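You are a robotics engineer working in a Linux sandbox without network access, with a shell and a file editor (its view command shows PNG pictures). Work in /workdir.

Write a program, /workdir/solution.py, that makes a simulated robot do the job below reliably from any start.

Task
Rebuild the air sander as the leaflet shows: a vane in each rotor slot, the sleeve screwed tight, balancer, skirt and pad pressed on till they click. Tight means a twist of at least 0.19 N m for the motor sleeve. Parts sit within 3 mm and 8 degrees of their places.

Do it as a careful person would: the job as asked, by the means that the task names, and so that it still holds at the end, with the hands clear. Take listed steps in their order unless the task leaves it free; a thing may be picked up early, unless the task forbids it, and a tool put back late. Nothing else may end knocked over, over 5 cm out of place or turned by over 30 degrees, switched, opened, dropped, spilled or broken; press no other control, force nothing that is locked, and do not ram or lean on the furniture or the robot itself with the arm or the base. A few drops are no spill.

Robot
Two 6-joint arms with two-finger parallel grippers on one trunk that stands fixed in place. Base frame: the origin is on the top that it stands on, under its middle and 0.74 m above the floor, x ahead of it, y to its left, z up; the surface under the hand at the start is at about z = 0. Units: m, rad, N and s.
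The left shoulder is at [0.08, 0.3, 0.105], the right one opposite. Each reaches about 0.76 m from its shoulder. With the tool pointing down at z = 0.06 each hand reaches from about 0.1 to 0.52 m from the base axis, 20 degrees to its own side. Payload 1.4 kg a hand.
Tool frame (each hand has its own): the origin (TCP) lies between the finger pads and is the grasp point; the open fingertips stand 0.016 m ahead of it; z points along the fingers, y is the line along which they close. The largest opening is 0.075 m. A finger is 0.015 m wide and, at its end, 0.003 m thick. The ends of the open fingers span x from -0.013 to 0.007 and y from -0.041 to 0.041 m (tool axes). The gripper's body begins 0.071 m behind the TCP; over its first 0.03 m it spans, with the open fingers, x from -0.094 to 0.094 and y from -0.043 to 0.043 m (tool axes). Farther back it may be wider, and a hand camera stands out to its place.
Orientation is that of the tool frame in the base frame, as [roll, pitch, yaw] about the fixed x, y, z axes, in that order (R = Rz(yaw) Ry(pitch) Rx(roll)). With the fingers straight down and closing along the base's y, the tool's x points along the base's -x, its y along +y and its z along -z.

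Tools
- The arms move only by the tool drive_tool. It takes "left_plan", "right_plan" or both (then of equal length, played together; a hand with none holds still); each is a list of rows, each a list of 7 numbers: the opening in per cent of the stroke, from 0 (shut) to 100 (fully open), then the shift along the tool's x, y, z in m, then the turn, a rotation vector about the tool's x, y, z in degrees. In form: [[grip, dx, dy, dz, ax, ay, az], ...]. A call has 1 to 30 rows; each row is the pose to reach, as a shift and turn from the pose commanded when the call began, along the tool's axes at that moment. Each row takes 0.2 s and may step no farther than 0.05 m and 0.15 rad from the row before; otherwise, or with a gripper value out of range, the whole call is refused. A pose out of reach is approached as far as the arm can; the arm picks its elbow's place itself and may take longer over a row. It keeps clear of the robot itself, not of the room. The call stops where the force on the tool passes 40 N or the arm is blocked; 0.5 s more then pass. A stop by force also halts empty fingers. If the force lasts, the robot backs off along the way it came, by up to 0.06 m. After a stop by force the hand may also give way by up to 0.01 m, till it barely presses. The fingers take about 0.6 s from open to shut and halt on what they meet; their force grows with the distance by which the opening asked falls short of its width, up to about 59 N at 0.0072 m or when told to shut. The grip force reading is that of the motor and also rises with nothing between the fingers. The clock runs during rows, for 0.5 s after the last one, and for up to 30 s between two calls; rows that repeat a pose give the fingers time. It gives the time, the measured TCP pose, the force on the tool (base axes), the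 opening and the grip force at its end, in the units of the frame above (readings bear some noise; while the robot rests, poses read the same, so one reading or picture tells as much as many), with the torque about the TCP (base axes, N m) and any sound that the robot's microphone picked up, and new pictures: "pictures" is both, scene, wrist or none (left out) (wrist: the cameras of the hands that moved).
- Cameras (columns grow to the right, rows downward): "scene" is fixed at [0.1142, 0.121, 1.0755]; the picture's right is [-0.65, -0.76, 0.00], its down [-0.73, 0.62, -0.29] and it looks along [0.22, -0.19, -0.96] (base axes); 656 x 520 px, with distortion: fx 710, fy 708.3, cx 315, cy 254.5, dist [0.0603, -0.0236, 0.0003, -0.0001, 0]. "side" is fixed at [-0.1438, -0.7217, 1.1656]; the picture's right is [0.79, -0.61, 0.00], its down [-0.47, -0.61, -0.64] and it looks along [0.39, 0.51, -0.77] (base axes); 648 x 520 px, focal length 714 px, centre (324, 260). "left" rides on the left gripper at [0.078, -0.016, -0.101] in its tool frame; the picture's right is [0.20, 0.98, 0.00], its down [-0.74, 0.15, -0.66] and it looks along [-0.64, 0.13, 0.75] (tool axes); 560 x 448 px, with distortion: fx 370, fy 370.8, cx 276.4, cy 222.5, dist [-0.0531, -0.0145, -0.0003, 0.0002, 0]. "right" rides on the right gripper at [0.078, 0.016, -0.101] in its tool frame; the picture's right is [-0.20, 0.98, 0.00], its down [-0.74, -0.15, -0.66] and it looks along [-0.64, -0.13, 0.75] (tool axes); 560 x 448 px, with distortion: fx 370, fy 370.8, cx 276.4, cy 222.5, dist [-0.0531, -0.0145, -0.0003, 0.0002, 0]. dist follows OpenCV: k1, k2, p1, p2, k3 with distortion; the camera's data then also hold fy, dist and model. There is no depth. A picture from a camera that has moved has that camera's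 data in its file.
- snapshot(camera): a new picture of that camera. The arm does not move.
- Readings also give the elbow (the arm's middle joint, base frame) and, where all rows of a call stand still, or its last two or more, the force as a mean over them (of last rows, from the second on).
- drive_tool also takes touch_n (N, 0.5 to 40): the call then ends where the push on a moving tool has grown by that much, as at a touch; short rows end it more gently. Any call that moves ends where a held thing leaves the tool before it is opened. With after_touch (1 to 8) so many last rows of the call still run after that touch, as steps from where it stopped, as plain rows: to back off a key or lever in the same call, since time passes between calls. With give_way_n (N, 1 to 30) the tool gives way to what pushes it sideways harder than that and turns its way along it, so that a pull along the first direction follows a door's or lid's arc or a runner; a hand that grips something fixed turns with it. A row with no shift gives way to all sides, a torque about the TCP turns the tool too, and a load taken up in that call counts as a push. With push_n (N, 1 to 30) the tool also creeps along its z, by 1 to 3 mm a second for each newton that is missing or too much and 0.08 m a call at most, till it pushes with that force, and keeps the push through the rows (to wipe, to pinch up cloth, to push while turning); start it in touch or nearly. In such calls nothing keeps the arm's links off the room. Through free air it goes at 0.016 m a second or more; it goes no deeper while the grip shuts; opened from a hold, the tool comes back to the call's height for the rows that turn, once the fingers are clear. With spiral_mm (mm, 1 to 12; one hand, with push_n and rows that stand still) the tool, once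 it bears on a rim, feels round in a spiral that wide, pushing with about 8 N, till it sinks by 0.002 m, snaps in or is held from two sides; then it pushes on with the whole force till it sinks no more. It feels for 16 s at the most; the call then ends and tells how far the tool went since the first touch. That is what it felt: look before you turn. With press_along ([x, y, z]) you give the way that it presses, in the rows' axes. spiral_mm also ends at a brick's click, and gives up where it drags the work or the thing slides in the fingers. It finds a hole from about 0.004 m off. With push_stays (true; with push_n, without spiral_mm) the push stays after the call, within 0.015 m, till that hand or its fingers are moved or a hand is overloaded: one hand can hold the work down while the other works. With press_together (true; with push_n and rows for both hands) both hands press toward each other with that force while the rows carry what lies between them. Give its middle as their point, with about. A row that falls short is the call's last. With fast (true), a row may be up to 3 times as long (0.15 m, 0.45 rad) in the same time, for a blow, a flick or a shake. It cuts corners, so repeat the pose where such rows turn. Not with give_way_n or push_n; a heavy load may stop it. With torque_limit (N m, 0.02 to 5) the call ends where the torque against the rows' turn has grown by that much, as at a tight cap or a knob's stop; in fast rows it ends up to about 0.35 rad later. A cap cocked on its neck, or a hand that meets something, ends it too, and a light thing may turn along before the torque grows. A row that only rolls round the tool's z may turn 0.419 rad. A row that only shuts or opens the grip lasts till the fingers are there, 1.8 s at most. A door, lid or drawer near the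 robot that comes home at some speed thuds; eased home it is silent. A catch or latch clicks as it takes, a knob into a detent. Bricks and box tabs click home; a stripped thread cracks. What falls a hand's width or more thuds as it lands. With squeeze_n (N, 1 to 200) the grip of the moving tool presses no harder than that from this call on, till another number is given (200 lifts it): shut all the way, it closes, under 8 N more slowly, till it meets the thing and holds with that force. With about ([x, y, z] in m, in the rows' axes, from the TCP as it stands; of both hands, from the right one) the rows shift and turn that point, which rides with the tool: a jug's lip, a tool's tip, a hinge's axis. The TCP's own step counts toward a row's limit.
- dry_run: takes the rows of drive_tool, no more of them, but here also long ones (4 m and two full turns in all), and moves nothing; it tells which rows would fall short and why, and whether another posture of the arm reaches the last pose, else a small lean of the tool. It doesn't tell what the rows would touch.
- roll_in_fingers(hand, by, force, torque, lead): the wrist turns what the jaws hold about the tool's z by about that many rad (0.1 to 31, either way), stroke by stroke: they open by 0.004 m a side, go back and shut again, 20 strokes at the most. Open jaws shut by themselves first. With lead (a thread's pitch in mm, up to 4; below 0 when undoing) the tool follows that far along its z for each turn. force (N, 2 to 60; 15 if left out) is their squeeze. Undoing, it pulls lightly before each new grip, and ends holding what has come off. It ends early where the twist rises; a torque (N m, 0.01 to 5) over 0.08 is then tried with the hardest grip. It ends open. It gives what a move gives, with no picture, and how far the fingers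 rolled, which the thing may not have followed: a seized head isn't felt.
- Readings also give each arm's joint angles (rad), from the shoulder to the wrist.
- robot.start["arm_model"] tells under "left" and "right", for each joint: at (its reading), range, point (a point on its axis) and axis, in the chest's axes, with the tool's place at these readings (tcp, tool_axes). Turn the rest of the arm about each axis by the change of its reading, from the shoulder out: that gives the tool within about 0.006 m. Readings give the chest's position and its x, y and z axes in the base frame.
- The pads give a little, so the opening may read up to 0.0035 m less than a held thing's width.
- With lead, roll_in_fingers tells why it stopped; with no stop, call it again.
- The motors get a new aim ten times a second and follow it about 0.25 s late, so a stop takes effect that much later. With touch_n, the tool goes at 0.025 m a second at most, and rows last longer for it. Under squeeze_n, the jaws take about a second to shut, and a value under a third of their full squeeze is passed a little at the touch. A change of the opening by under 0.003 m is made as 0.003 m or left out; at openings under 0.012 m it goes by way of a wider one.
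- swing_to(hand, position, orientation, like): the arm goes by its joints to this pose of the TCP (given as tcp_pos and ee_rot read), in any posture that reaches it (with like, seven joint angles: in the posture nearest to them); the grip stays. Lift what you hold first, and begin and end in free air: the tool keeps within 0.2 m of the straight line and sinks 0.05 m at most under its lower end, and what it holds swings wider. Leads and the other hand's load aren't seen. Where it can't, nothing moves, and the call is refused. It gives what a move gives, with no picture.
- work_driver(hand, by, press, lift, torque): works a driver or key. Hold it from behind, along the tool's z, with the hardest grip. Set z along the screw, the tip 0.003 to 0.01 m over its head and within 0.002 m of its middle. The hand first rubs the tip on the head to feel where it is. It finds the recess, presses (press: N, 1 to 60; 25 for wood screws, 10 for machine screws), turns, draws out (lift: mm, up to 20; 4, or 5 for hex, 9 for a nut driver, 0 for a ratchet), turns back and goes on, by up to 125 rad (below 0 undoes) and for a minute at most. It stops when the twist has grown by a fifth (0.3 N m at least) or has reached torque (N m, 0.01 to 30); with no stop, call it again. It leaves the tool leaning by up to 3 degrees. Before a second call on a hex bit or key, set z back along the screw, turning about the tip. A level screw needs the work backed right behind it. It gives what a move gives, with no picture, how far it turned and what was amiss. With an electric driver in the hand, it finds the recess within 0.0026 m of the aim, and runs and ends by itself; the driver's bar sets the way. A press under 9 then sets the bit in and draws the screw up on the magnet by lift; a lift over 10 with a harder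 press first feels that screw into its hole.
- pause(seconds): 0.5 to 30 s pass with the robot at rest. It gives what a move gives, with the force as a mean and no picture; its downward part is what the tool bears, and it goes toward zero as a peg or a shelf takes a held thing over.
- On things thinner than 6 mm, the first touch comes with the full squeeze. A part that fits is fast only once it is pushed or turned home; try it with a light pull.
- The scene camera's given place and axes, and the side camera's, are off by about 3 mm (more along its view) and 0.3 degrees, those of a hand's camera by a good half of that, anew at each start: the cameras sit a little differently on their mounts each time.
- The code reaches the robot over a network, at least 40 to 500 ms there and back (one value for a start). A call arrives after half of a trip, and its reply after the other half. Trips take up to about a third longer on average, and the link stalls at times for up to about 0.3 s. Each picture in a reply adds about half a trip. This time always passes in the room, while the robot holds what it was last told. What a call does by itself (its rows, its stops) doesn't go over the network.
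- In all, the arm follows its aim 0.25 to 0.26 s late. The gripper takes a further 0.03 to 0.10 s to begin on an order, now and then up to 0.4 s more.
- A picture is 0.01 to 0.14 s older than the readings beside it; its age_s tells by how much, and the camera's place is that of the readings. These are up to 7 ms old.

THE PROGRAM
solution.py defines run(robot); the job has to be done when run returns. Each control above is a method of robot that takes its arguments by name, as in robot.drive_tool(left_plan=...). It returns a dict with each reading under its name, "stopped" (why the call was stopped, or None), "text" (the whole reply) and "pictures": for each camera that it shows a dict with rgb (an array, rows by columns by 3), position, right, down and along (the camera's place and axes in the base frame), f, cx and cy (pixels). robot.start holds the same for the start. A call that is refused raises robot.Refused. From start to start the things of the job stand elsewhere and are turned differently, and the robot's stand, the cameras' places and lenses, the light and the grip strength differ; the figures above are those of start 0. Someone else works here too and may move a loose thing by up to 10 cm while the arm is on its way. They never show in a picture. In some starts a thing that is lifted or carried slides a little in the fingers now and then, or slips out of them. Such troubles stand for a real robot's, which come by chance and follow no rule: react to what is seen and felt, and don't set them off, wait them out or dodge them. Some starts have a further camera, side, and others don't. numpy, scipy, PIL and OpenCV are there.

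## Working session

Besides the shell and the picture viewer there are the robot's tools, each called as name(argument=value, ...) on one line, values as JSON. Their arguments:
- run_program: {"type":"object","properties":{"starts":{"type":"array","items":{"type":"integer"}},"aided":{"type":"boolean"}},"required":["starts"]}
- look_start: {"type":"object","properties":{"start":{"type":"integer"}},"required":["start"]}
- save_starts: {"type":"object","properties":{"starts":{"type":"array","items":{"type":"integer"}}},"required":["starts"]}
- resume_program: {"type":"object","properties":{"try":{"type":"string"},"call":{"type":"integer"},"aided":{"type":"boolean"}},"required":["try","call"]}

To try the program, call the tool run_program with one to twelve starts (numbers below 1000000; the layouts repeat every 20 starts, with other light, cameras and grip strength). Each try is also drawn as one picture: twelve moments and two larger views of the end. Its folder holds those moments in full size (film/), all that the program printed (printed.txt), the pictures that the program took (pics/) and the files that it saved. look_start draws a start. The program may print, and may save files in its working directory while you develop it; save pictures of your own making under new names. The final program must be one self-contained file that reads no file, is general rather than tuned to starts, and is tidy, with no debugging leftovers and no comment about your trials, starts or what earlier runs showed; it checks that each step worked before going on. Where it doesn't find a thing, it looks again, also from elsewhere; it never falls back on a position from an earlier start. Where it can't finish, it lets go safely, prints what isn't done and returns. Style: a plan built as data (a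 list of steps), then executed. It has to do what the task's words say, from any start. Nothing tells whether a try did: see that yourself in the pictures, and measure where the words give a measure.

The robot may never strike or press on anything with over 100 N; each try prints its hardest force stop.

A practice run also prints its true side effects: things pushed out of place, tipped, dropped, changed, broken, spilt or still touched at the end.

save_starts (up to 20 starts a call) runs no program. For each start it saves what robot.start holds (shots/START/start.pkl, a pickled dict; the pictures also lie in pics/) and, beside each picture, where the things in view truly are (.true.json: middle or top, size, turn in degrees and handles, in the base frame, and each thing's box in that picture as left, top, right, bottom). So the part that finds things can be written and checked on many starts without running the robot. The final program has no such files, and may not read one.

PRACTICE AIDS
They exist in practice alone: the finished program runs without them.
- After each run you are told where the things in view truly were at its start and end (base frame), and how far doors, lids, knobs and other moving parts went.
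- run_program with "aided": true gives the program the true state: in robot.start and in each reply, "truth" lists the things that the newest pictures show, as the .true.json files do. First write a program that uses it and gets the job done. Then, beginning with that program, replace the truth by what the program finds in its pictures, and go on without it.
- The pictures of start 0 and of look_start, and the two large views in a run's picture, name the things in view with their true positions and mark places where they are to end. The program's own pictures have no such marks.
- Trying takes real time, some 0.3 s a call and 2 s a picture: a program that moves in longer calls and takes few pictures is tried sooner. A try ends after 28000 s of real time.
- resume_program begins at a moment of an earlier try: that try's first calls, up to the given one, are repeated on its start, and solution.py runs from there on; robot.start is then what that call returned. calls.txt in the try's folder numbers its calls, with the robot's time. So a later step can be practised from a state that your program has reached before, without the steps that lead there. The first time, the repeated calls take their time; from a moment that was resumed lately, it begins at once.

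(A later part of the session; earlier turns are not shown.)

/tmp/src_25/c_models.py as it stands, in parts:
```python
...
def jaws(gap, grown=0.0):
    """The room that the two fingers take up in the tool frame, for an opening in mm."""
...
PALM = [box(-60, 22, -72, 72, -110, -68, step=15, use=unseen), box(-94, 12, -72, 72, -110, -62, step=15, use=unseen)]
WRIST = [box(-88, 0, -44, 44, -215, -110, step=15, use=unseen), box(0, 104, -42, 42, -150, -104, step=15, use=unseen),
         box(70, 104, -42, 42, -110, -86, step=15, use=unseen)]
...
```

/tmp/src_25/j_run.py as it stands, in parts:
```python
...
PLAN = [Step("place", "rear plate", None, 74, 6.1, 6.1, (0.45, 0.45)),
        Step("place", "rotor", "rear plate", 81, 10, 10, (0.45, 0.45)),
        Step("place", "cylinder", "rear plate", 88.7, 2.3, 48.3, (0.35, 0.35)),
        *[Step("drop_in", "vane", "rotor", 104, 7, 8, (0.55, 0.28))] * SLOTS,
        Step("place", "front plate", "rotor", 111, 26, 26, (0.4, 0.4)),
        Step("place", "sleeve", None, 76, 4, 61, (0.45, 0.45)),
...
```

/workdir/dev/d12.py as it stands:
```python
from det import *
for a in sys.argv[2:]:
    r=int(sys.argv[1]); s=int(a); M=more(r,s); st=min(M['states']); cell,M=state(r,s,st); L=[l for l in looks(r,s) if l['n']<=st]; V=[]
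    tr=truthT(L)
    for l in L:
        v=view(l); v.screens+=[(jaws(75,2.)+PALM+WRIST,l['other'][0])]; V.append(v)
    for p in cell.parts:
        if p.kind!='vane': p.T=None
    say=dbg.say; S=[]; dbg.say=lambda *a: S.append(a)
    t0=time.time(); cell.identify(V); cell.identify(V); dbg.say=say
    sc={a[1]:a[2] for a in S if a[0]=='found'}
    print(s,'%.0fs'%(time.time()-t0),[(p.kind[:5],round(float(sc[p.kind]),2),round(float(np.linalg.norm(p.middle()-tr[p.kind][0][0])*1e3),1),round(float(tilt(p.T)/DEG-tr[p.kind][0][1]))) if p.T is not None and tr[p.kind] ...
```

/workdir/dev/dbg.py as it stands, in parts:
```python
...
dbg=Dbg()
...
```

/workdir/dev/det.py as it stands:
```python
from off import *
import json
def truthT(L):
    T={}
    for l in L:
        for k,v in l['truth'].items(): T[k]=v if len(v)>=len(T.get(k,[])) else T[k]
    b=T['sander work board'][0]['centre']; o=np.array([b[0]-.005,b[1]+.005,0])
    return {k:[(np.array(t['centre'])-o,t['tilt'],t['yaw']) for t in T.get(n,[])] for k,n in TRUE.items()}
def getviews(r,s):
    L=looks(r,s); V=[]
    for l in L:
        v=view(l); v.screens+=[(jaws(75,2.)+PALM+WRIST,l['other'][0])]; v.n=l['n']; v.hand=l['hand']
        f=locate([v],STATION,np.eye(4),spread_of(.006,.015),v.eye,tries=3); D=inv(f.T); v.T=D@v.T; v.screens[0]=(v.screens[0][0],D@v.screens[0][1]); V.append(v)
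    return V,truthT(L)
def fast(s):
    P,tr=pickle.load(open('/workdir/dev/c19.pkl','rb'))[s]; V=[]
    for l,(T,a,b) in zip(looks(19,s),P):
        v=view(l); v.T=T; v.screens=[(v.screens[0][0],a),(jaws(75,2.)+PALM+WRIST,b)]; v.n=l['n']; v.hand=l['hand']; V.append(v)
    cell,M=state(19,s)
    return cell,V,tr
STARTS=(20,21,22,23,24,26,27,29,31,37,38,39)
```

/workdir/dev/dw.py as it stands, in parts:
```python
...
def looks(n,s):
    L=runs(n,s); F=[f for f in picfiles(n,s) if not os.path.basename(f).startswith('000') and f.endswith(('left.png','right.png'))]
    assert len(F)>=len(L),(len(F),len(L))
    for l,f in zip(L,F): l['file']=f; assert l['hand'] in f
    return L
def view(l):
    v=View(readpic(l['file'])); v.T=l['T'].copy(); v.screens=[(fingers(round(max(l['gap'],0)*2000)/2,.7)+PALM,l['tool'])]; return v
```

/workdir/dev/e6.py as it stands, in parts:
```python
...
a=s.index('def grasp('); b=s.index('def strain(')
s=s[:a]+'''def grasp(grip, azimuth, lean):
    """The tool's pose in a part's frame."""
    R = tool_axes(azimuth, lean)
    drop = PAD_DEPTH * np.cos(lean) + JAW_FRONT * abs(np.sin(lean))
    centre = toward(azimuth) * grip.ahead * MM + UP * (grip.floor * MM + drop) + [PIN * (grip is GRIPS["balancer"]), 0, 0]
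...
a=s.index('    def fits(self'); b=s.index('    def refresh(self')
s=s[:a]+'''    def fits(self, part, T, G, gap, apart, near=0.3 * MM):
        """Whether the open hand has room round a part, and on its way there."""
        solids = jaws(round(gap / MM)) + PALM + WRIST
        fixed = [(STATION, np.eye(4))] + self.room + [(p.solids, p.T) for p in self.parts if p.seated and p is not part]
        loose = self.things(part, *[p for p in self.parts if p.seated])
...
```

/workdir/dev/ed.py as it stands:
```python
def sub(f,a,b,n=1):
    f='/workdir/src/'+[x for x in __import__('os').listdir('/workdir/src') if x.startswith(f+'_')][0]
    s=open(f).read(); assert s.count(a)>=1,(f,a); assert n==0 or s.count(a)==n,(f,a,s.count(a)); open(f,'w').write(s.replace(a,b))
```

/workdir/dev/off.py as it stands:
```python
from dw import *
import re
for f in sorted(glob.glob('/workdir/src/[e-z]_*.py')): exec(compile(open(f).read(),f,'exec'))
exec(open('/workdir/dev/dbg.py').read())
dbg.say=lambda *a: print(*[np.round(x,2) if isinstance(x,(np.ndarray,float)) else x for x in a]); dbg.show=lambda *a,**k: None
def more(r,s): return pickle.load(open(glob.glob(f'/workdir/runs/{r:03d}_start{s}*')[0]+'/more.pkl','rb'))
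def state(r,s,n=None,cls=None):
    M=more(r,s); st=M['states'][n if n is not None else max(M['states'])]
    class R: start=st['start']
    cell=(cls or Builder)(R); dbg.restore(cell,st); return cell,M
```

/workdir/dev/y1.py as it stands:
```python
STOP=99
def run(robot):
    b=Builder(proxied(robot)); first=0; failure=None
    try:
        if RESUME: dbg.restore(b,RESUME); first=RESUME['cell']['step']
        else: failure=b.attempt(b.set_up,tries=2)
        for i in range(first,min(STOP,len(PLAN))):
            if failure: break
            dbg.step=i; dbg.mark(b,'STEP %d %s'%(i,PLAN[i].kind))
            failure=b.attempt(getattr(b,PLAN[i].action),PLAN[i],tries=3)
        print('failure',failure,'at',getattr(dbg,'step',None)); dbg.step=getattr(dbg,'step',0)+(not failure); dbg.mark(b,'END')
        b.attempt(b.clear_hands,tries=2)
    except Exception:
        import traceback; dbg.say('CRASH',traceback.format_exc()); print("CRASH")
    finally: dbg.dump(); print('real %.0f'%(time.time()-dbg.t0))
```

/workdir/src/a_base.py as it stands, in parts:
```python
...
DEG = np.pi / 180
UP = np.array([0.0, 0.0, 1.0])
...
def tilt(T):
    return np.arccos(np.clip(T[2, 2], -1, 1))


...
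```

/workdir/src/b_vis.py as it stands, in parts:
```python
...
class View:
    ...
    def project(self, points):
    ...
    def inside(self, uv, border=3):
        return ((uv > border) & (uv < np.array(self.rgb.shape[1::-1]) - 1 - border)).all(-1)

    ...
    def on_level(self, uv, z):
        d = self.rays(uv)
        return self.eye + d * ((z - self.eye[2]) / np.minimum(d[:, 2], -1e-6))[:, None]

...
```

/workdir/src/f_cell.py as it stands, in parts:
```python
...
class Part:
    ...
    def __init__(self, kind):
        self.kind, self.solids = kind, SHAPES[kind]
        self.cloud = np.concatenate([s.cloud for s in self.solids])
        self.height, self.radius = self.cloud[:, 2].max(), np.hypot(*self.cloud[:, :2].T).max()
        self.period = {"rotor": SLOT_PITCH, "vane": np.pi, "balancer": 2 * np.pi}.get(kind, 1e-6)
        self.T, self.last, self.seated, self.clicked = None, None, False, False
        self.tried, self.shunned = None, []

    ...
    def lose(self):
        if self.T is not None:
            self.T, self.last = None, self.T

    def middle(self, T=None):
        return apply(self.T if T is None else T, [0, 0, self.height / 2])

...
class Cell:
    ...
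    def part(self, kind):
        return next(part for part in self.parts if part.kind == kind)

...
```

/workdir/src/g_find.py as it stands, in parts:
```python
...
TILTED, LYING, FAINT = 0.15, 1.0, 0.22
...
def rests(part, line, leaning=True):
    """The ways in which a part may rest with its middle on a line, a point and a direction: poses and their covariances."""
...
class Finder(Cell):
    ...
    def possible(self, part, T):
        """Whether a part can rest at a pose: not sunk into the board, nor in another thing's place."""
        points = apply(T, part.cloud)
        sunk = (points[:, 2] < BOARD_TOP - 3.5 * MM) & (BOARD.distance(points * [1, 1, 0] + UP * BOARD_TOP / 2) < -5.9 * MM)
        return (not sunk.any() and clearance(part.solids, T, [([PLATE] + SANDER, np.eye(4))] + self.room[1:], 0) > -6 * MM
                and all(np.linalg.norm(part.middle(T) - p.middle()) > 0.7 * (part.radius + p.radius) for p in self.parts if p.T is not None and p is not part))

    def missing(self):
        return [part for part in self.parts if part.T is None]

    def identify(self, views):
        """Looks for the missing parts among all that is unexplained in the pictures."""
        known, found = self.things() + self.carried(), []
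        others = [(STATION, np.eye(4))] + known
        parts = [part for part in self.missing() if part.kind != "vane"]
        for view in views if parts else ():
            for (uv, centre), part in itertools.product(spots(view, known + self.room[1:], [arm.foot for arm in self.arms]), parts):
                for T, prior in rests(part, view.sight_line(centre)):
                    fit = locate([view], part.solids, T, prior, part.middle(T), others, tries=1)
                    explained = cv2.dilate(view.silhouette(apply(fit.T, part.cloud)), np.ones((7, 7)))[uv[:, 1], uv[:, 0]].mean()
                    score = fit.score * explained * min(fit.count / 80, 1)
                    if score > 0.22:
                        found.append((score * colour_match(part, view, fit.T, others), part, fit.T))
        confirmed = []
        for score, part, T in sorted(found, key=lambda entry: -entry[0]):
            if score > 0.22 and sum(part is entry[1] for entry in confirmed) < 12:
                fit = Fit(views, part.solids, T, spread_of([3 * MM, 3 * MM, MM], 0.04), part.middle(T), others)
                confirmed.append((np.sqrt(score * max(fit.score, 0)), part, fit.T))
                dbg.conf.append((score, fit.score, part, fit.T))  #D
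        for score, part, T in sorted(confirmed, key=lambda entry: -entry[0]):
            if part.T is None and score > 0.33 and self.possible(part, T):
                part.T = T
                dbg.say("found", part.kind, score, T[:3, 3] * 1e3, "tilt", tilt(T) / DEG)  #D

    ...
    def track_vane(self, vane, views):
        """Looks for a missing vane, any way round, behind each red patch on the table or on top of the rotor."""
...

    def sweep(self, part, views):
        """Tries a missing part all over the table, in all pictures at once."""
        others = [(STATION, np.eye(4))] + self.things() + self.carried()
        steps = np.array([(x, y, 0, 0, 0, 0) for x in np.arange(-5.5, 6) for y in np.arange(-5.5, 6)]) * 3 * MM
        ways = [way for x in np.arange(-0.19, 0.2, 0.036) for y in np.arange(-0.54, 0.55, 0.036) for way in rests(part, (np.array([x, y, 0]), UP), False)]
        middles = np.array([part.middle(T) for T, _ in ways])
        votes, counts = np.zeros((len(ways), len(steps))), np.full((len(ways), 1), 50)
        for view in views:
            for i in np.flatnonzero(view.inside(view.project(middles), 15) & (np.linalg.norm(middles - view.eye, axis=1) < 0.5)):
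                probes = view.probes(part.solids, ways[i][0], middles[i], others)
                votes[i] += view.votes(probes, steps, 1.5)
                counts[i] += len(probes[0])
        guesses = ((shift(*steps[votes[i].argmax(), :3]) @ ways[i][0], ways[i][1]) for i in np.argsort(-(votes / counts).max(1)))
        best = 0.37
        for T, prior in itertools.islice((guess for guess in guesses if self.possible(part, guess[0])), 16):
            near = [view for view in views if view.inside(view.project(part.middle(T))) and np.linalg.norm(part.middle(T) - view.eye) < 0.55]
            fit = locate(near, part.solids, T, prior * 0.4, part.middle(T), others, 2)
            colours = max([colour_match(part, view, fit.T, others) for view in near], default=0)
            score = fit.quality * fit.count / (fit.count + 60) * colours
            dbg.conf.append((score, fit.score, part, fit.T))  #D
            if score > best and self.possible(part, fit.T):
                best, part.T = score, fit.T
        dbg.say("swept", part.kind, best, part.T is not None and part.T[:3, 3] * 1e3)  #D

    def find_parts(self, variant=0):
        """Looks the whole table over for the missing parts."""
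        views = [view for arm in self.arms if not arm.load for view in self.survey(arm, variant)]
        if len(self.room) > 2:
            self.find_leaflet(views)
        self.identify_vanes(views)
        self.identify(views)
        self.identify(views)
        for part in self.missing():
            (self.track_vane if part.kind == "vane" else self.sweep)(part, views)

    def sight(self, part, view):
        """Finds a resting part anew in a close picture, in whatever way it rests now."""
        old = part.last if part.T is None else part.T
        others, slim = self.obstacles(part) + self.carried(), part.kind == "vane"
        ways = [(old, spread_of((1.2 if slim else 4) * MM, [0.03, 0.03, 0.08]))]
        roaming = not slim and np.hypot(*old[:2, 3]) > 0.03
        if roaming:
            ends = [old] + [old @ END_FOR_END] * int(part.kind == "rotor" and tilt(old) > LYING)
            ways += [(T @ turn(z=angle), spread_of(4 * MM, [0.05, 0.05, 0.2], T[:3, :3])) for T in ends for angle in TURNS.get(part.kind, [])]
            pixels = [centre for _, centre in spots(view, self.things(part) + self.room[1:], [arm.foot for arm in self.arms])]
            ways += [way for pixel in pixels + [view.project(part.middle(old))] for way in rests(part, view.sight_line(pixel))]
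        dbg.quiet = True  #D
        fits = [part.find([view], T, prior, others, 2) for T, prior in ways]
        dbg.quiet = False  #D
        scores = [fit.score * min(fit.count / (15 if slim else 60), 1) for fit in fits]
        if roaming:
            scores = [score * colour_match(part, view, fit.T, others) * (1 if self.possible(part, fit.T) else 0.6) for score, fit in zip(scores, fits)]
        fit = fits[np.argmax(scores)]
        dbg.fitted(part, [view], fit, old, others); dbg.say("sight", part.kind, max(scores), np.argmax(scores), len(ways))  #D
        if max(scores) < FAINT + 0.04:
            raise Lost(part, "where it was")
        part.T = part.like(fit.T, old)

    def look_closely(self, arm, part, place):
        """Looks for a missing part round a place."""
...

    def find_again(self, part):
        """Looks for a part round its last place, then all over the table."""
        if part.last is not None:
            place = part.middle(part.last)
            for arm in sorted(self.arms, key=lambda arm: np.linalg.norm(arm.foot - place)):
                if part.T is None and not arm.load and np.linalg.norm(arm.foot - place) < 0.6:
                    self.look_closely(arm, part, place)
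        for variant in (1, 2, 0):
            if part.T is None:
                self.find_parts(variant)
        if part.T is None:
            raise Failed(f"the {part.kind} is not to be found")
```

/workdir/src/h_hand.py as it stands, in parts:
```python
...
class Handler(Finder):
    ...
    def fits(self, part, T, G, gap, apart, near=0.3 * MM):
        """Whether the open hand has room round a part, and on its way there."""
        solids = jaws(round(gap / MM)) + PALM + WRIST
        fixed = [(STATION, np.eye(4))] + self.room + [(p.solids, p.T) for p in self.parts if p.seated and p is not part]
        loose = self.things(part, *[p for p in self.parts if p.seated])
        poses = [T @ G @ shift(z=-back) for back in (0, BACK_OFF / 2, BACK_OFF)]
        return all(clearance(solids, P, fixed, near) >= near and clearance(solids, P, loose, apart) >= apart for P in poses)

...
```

```bash
cd /workdir/dev; ./lg 29 69 0 160 | head -60
```

```text
[3 3s] station 0.57 [359.58 89.79 -5.58] 0.0
[35 53s] leaflet 0.86 [180.99 -63.76 1.48]
[35 53s] found front plate 0.76 [ -68.05 -259.63 12.22] tilt 1.23
[35 53s] found pad 0.73 [ 122.23 -359.11 12.36] tilt 0.47
[35 53s] found cylinder 0.72 [ 27.09 299.18 11.37] tilt 0.38
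[35 53s] found skirt 0.64 [ 29.21 -370.48 8.76] tilt 21.68
[35 53s] found rear plate 0.63 [-116.06 -131.21 12.23] tilt 0.97
[35 53s] found sleeve 0.57 [ 125.71 -178.29 12.3 ] tilt 0.8
[35 53s] found rotor 0.51 [-41.63 182.59 24.27] tilt 90.94
[35 53s] found balancer 0.43 [ -43.04 -370.9 8.7 ] tilt 32.56
[35 53s] === mark 35 STEP 0 rear plate real 515
[35 53s] sits? rear plate [116.06 131.21 61.77] 0.97 False
[35 53s] plan rear plate left direct lean 22 3.34 0.02 [1.09 0.29 1.82 0.62 1.58 0.08] [ 0.62 0.16 1.74 0.84 1.53 -0.12]
[38 88s] sight rear plate 0.68 6 7
[46 97s] shut rear plate 38.5 50.3
[48 99s] hold [ 6.58 0.5 24.3 ] gap 38.5
[50 106s] === mark 50 rear plate above real 571
[52 106s] align [ 0.41 -0.74 0.34 3. 0.77 2.38]
[55 108s] align [-0.7 0.78 -2.41 2.8 2.82 0.92]
[58 110s] align [-0.65 0.56 -0.72 0.62 0.05 1.91]
[61 112s] align [ 0.33 -0.55 -0.4 -3.82 -4.29 1.6 ]
[64 114s] align [ 0.1 0.31 -0.64 0.04 -2.67 -4.62]
[65 117s] sunk 0.42 [-0.62 19.07 -9.44 -5.77 -1.24 0.72]
[67 117s] seen [-0.42 -0.23 0.85 10.34 22.76 4.22]
[71 120s] sits? rear plate [0.08 0.28 0.17] 0.49 False
[71 120s] === mark 71 STEP 1 rotor real 616
[71 120s] sits? rotor [ 41.67 182.94 56.73] 90.94 False
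[71 120s] plan rotor left stopover lean 90 11.59 0.02 [0.12 0.26 1.89 0.98 1.6 0.1 ] [ 0.15 -0.15 2.32 0.95 1.59 -1.44]
[74 128s] sight rotor 0.52 0 49
[81 138s] shut rotor 27.0 50.7
[83 139s] hold [20.25 0.63 10.66] gap 27.0
[89 149s] plan rotor left direct lean 48 4.1 0.02 [ 0.67 0.32 2.19 1.09 2.17 -0.78] [ 0.62 -0.23 2.18 0.33 1.55 0.01]
[93 161s] sight rotor 0.62 1 64
[120 195s] shut rotor 0.0 38.7
[121 196s] FAILED the rotor is not between the jaws
[121 196s] === mark 121 failed real 803
[127 209s] sight rotor 0.69 57 94
[127 209s] sits? rotor [ 91.01 242.28 55.83] 90.5 False
[127 209s] plan rotor left direct lean 60 4.84 0.02 [-0.61 0.45 1.87 1.26 1.32 0.58] [ 0.6 -0.35 2.42 0.01 1.53 0.01]
[130 219s] sight rotor 0.67 13 34
[138 230s] shut rotor 9.0 50.0
[140 231s] hold [36.98 0.59 30.48] gap 9.0
[142 244s] === mark 142 rotor above real 879
[144 244s] align [ -0.1 -3.55 9.55 -27.3 -36.35 6.9 ]
[147 246s] align [ -2.18 -1.87 0.31 -10.94 -3.73 13.53]
[150 248s] align [ -0.14 0.13 5.99 1.55 -10.91 -20.77]
[153 250s] align [ -0.17 0.53 -0.55 15.36 9.92 -19.71]
[156 252s] align [ 1.39 0.61 -0.48 32.98 5.79 -30.97]
[159 254s] align [ 0.09 -1.38 1.35 17.27 -1.12 -26.11]
```

```bash
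cd /workdir/dev; export OMP_NUM_THREADS=1 OPENBLAS_NUM_THREADS=1; cat > d14.py <<'E'
"""false matches of sight: the part is said to be at an empty place in view, and is really elsewhere"""
from det import *
rng=np.random.default_rng(int(sys.argv[1]))
for s in map(int,sys.argv[2:]):
    M=more(29,s); L={l['n']:l for l in looks(29,s)}
    sts=[n for n,st in sorted(M['states'].items()) if st['tag'].startswith('STEP') and 'vane' not in st['tag'] and st['cell']['step'] in (0,1,2,8,9)]
    for st in sts:
        n=min(k for k in L if k>st); l=L[n]
        v=view(l); v.screens+=[(jaws(75,2.)+PALM+WRIST,l['other'][0])]
        cell,_=state(29,s,st)
        for p,(k,T,seated) in zip(cell.parts,l['parts']): p.T=T
        say=dbg.say; dbg.say=lambda *a: None
        try: cell.sight(cell.part(PLAN[M['states'][st]['cell']['step']].kind),v)
        except Lost: pass
        cands=[p for p in cell.parts if p.kind!='vane' and p.T is not None and not p.seated and not v.inside(v.project(p.middle()),-40)]
        for p in rng.permutation(cands)[:2]:
            keep=p.T
            for _ in range(200):
                c=v.on_level([[rng.uniform(180,380),rng.uniform(120,330)]],.02)[0]
                ways=rests(p,(c*[1,1,0],UP),False); T=ways[rng.integers(len(ways))][0]
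                if cell.possible(p,T) and np.hypot(*T[:2,3])>.09: break
            else: continue
            p.T=T; S=[]; dbg.say=lambda *a: S.append(a); t0=time.time()
            try: cell.sight(p,v)
            except Lost: pass
            sc=[a for a in S if a[0]=='sight'][0]
            print(s,n,p.kind,'%.2f'%sc[2],'d=%.0f'%(np.linalg.norm(p.middle(dbg.fits[-1]['T'])-p.middle(T))*1e3),'tilt %.0f'%(tilt(dbg.fits[-1]['T'])/DEG),'%.0fs'%(time.time()-t0),flush=True)
            p.T=keep
        dbg.say=say
E
(timeout 500 python3 d14.py 1 60 61 62 66 68 > o1.txt 2>&1 &  timeout 500 python3 d14.py 2 69 72 74 75 93 77 > o2.txt 2>&1; wait); cat o1.txt o2.txt | sort -k1,1n | awk '{print}' | sed 's/ plate/plate/' | sort -k4,4nr | head -50; cat o1.txt o2.txt | wc -l; grep -h "sight" ../runs/02[5-9]_start*/log.txt | sed 's/ plate/plate/' | awk '$4!="vane"{print $5}' | sort -n | head -20 | tr '\n' ' '
```

```text
61 78 cylinder 0.46 d=12 tilt 26 0s
93 36 cylinder 0.41 d=114 tilt 1 0s
62 110 balancer 0.34 d=21 tilt 0 2s
93 36 rotor 0.32 d=94 tilt 104 4s
68 426 skirt 0.30 d=9 tilt 22 0s
69 38 rotor 0.29 d=294 tilt 78 5s
68 374 balancer 0.25 d=16 tilt 1 2s
61 78 skirt 0.24 d=12 tilt 5 0s
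72 73 balancer 0.24 d=20 tilt 0 1s
74 38 skirt 0.24 d=16 tilt 5 0s
62 40 cylinder 0.23 d=276 tilt 0 0s
62 404 balancer 0.23 d=3 tilt 0 2s
69 38 cylinder 0.23 d=99 tilt 0 0s
75 107 skirt 0.22 d=17 tilt 28 0s
75 36 skirt 0.22 d=36 tilt 0 0s
61 38 cylinder 0.20 d=12 tilt 1 0s
74 38 balancer 0.20 d=35 tilt 0 1s
74 639 balancer 0.19 d=71 tilt 0 2s
66 36 cylinder 0.18 d=199 tilt 0 0s
69 490 skirt 0.16 d=1103 tilt 0 0s
60 38 skirt 0.15 d=79 tilt 0 1s
74 677 balancer 0.15 d=31 tilt 0 1s
60 132 skirt 0.14 d=13 tilt 0 0s
62 404 skirt 0.13 d=169 tilt 0 0s
68 426 balancer 0.13 d=177 tilt 0 1s
75 73 balancer 0.13 d=221 tilt 0 1s
68 38 cylinder 0.12 d=4 tilt 2 0s
69 74 skirt 0.11 d=11 tilt 0 0s
72 451 balancer 0.11 d=500 tilt 0 1s
75 107 balancer 0.10 d=15 tilt 2 1s
60 38 pad 0.09 d=92 tilt 0 0s
74 129 skirt 0.08 d=9 tilt 1 0s
66 75 sleeve 0.07 d=24 tilt 38 0s
77 110 sleeve 0.06 d=24 tilt 27 0s
74 639 pad 0.05 d=69 tilt 1 0s
66 123 sleeve 0.04 d=5 tilt 0 0s
60 454 skirt 0.03 d=28 tilt 0 0s
60 485 pad 0.03 d=10 tilt 31 0s
61 111 sleeve 0.03 d=5 tilt 0 0s
72 451 pad 0.03 d=134 tilt 1 0s
77 36 cylinder 0.03 d=6 tilt 0 0s
62 110 pad 0.02 d=206 tilt 0 0s
68 374 pad 0.02 d=110 tilt 0 0s
69 74 pad 0.02 d=44 tilt 0 0s
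72 121 pad 0.02 d=13 tilt 1 0s
60 132 pad 0.01 d=4 tilt 2 0s
61 111 skirt 0.01 d=0 tilt 0 0s
66 123 pad 0.01 d=5 tilt 0 0s
69 490 pad 0.01 d=833 tilt 0 0s
74 677 pad 0.01 d=6 tilt 1 0s
87
0.07 0.29 0.29 0.38 0.39 0.44 0.44 0.44 0.44 0.45 0.45 0.45 0.45 0.46 0.46 0.47 0.47 0.48 0.48 0.48 
```

```bash
cd /workdir/dev; grep -A8 -B2 "sight .* 0\.\(07\|29\) " ../runs/02[5-9]_start*/log.txt | grep -v "step \|look " | cut -c1-200 | head -50;  grep -h "sight vane" ../runs/02[5-9]_start*/log.txt | awk '{print $5}' | sort -n | head -10 | tr '\n' ' '
```

```text
../runs/026_start47/log.txt-[95 233s]     fit vane q=0.33 n=66 at [ 61.34 195.68  13.09] up [-0.62 56.16] yaw 10.5 d [   0.79   -1.03    0.09   -4.2     5.57 -174.35]
../runs/026_start47/log.txt:[95 233s] sight vane 0.29 0 1
../runs/026_start47/log.txt-[95 233s] plan vane left direct lean 52 3.53 0.02 [-0.3   0.53  1.68  1.07  1.12  1.16] [ 0.14 -0.36  2.68 -0.07  1.54 -0.12]
../runs/026_start47/log.txt-[98 237s]     fit vane q=0.34 n=66 at [ 61.21 195.52  13.11] up [ 0.42 56.16] yaw 9.5 d [  0.06  -0.15   0.02  -0.31   1.48 -18.37]
../runs/026_start47/log.txt-[98 237s] sight vane 0.31 0 1
../runs/026_start47/log.txt-[100 239s]     fit vane q=0.30 n=66 at [ 61.21 196.38  13.45] up [ 0.54 56.16] yaw 9.4 d [ 0.02  0.86  0.34  0.17  0.75 -1.82]
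../runs/026_start47/log.txt-[100 239s] FAILED the vane is not where it was
../runs/026_start47/log.txt-[100 239s] === mark 100 failed real 475
--
../runs/026_start59/log.txt-[89 191s]     fit vane q=0.33 n=66 at [105.32 266.46  20.36] up [ 1.67 56.5 ] yaw 7.6 d [   1.01   -0.62    0.03   -3.53    3.2  -159.25]
../runs/026_start59/log.txt:[89 191s] sight vane 0.29 0 1
../runs/026_start59/log.txt-[91 193s]     fit vane q=0.32 n=66 at [105.33 267.14  20.62] up [ 1.94 56.5 ] yaw 7.4 d [ 0.05  0.69  0.26 -0.36  0.83 -4.76]
../runs/026_start59/log.txt-[91 193s] FAILED the vane is not where it was
../runs/026_start59/log.txt-[91 193s] === mark 91 failed real 422
../runs/026_start59/log.txt-[96 204s]     fit vane q=0.56 n=66 at [105.62 266.06  20.4 ] up [-1.97 56.67] yaw 9.9 d [ -0.34  -0.37  -0.16 -19.56 -24.57  60.37]
../runs/026_start59/log.txt-[96 204s] sight vane 0.52 0 1
../runs/026_start59/log.txt-[96 204s] TRUTH [([105.0, 295.0, 22.0], 0, -90.0), ([102.0, 276.0, 24.0], 90, -174.0), ([105.0, 219.0, 22.0], 0, -90.0), ([105.0, 181.0, 22.0], 0, -90.0), ([105.0, 143.0, 2
--
../runs/029_start66/log.txt-[123 191s]     fit cylinder q=0.10 n=135 at [ 72.89 327.5    5.88] up [ 0.52 23.7 ] yaw 0.5 d [  20.83  -11.4    -6.79 -426.66   10.91   11.7 ]
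../runs/029_start66/log.txt:[123 191s] sight cylinder 0.07 2 4
../runs/029_start66/log.txt-[123 191s] FAILED the cylinder is not where it was
../runs/029_start66/log.txt-[123 191s] === mark 123 failed real 678
../runs/029_start66/log.txt-[127 196s]     fit cylinder q=0.65 n=142 at [-19.04 275.61  11.37] up [-0.2   0.04] yaw -0.0 d [-71.24 -67.79  -0.32  -0.99  -4.45   3.2 ]
../runs/029_start66/log.txt-[127 196s] sight cylinder 0.63 1 5
../runs/029_start66/log.txt-[127 196s] sits? cylinder [ 19.53 275.89  77.33] 0.2 False
../runs/029_start66/log.txt-[127 196s] plan cylinder left direct lean 22 2.96 0.02 [-0.2  -0.13  2.3   0.53  1.62  0.01] [0.66 0.14 1.71 0.85 1.63 0.09]
--
../runs/029_start66/log.txt-[209 302s]     fit rotor q=0.77 n=136 at [ 0.86  0.13 81.63] up [-0.19  0.46] yaw 0.5 d [ 0.07  0.56  0.85 -5.38  1.82 -6.97]
../runs/029_start66/log.txt:[209 302s] sight rotor 0.29 0 1
../runs/029_start66/log.txt-[211 304s]     fit rotor q=0.77 n=125 at [ 0.84  0.01 81.58] up [-0.23  0.53] yaw 0.3 d [-0.03 -0.08 -0.05 -1.3  -0.59 -2.71]
../runs/029_start66/log.txt-[215 309s]     fit rotor q=0.74 n=131 at [ 0.78  0.15 81.62] up [-0.13  0.47] yaw 0.4 d [-0.02  0.11  0.04  1.03  1.59  0.88]
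../runs/029_start66/log.txt-[217 312s] shut rotor 9.0 51.6
--
../runs/029_start66/log.txt-[303 447s]     fit rotor q=0.66 n=142 at [ 1.05  0.07 81.44] up [-0.46  0.76] yaw 108.8 d [ -0.01   0.43   0.79 -15.52  -0.85  20.38]
../runs/029_start66/log.txt:[303 447s] sight rotor 0.29 0 1
../runs/029_start66/log.txt-[305 450s]     fit rotor q=0.64 n=131 at [ 1.05  0.06 81.38] up [-0.41  0.64] yaw 108.5 d [ 0.03 -0.06 -0.05  2.02  0.73 -6.14]
../runs/029_start66/log.txt-[308 453s]     fit rotor q=0.64 n=134 at [ 0.98  0.08 81.48] up [-0.31  0.66] yaw 108.2 d [-0.02  0.03  0.1  -0.34  1.64 -4.4 ]
../runs/029_start66/log.txt-[310 456s] shut rotor 9.0 51.8
0.02 0.02 0.02 0.02 0.03 0.03 0.04 0.04 0.04 0.06 
```

```bash
cd /workdir/dev; export OMP_NUM_THREADS=1 OPENBLAS_NUM_THREADS=1; python3 - <<'E'
from ed import sub
sub('g','if max(scores) < FAINT + 0.04:','if max(scores) < (0.32 if roaming else 0.26):')
sub('g','''    def identify(self, views):
        """Looks for the missing parts among all that is unexplained in the pictures."""''','''    def identify(self, views, least):
        """Looks for the missing parts among all that is unexplained in the pictures. A match has to score at least so much."""''')
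sub('g','if part.T is None and score > 0.33 and','if part.T is None and score > least and')
sub('g','def sweep(self, part, views):','def sweep(self, part, views, least):')
sub('g','        best = 0.37\n','        best = least + 0.04\n')
sub('g','''    def find_parts(self, variant=0):
        """Looks the whole table over for the missing parts."""''','''    def find_parts(self, variant=0, least=0.33):
        """Looks the whole table over for the missing parts."""''')
sub('g','''        self.identify(views)
        self.identify(views)
        for part in self.missing():
            (self.track_vane if part.kind == "vane" else self.sweep)(part, views)
''','''        for _ in range(2):
            self.identify(views, least)
        for part in self.missing():
            if part.kind == "vane":
                self.track_vane(part, views)
            else:
                self.sweep(part, views, least)
''')
sub('g','''    def find_again(self, part):
        """Looks for a part round its last place, then all over the table."""
        if part.last is not None:
            place = part.middle(part.last)
            for arm in sorted(self.arms, key=lambda arm: np.linalg.norm(arm.foot - place)):
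                if part.T is None and not arm.load and np.linalg.norm(arm.foot - place) < 0.6:
                    self.look_closely(arm, part, place)
        for variant in (1, 2, 0):
            if part.T is None:
                self.find_parts(variant)
        if part.T is None:
''','''    def find_again(self, part):
        """Looks for a part round its last place, then all over the table. A part that keeps getting lost is first looked for afresh."""
        if part.T is None and part.losses % 3 == 0:
            self.find_parts(1)
        if part.last is not None:
            place = part.middle(part.last)
            for arm in sorted(self.arms, key=lambda arm: np.linalg.norm(arm.foot - place)):
                if part.T is None and not arm.load and np.linalg.norm(arm.foot - place) < 0.6:
                    self.look_closely(arm, part, place)
        for variant, least in ((2, 0.33), (0, 0.29), (1, 0.25)):
            if part.T is None:
                self.find_parts(variant, least)
        if part.T is None:
''')
sub('f','''            self.T, self.last = None, self.T
''','''            self.T, self.last, self.losses = None, self.T, self.losses + 1
''')
sub('f','self.tried, self.shunned = None, []','self.tried, self.shunned, self.losses = None, [], 0')
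E
sed -i 's/cell.identify(V); cell.identify(V)/cell.identify(V,.33); cell.identify(V,.33)/' d12.py; python3 d12.py 29 77; cat d10.py | head -20
```

```text
77 64s [('rear ', 0.46, 0.5, 1), ('rotor', 0.49, 0.6, 0), ('cylin', 0.36, 1.1, 4), ('front', 0.71, 0.8, 2), ('sleev', 0.72, 0.3, 0), ('balan', 0.51, 5.6, 7), ('skirt', 0.68, 1.1, 1), ('pad', 0.72, 2.2, 1)]
from det import *
say=dbg.say; dbg.say=lambda *a:None
for a in sys.argv[1:]:
    s,kinds=a.split(':'); s=int(s)
    if s==48:
        cell,M=state(25,48,35); V=[]
        for l in looks(25,48)[:16]:
            v=view(l); v.screens+=[(jaws(75,2.)+PALM+WRIST,l['other'][0])]; V.append(v)
        tr=truthT(looks(25,48)[:16])
    else:
        cell,V,tr=fast(s)
        for p in cell.parts: p.T=None
        cell.identify_vanes(V); cell.identify(V)
    for p in cell.parts:
        if p.kind[:3] not in kinds.split(',') and kinds!='all' or (p.kind=='vane' and p is not cell.part('vane')): continue
        old=p.T; p.T=None; dbg.conf=[]; t0=time.time(); cell.sweep(p,V)
        e=lambda T: min(np.linalg.norm(p.middle(T)-t[0]) for t in tr[p.kind])*1e3
        C=[(c[0],e(c[3])) for c in dbg.conf]
        print(s,p.kind,'good %.2f (#%s) bad %.2f'%(max([c[0] for c in C if c[1]<8],default=0),next((i for i,c in enumerate(C) if c[1]<8),None),max([c[0] for c in C if c[1]>15],default=0)),'e',p.T is not None and round(e(p.T),1),'tilt',p.T is not None and round(tilt(p.T)/DEG),'%.0fs'%(time.time()-t0),flush=True)
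        p.T=old
```

```bash
cd /workdir/dev; ./mk y1.py; wc -l ../solution.py
```

```text
2032 ../solution.py
```

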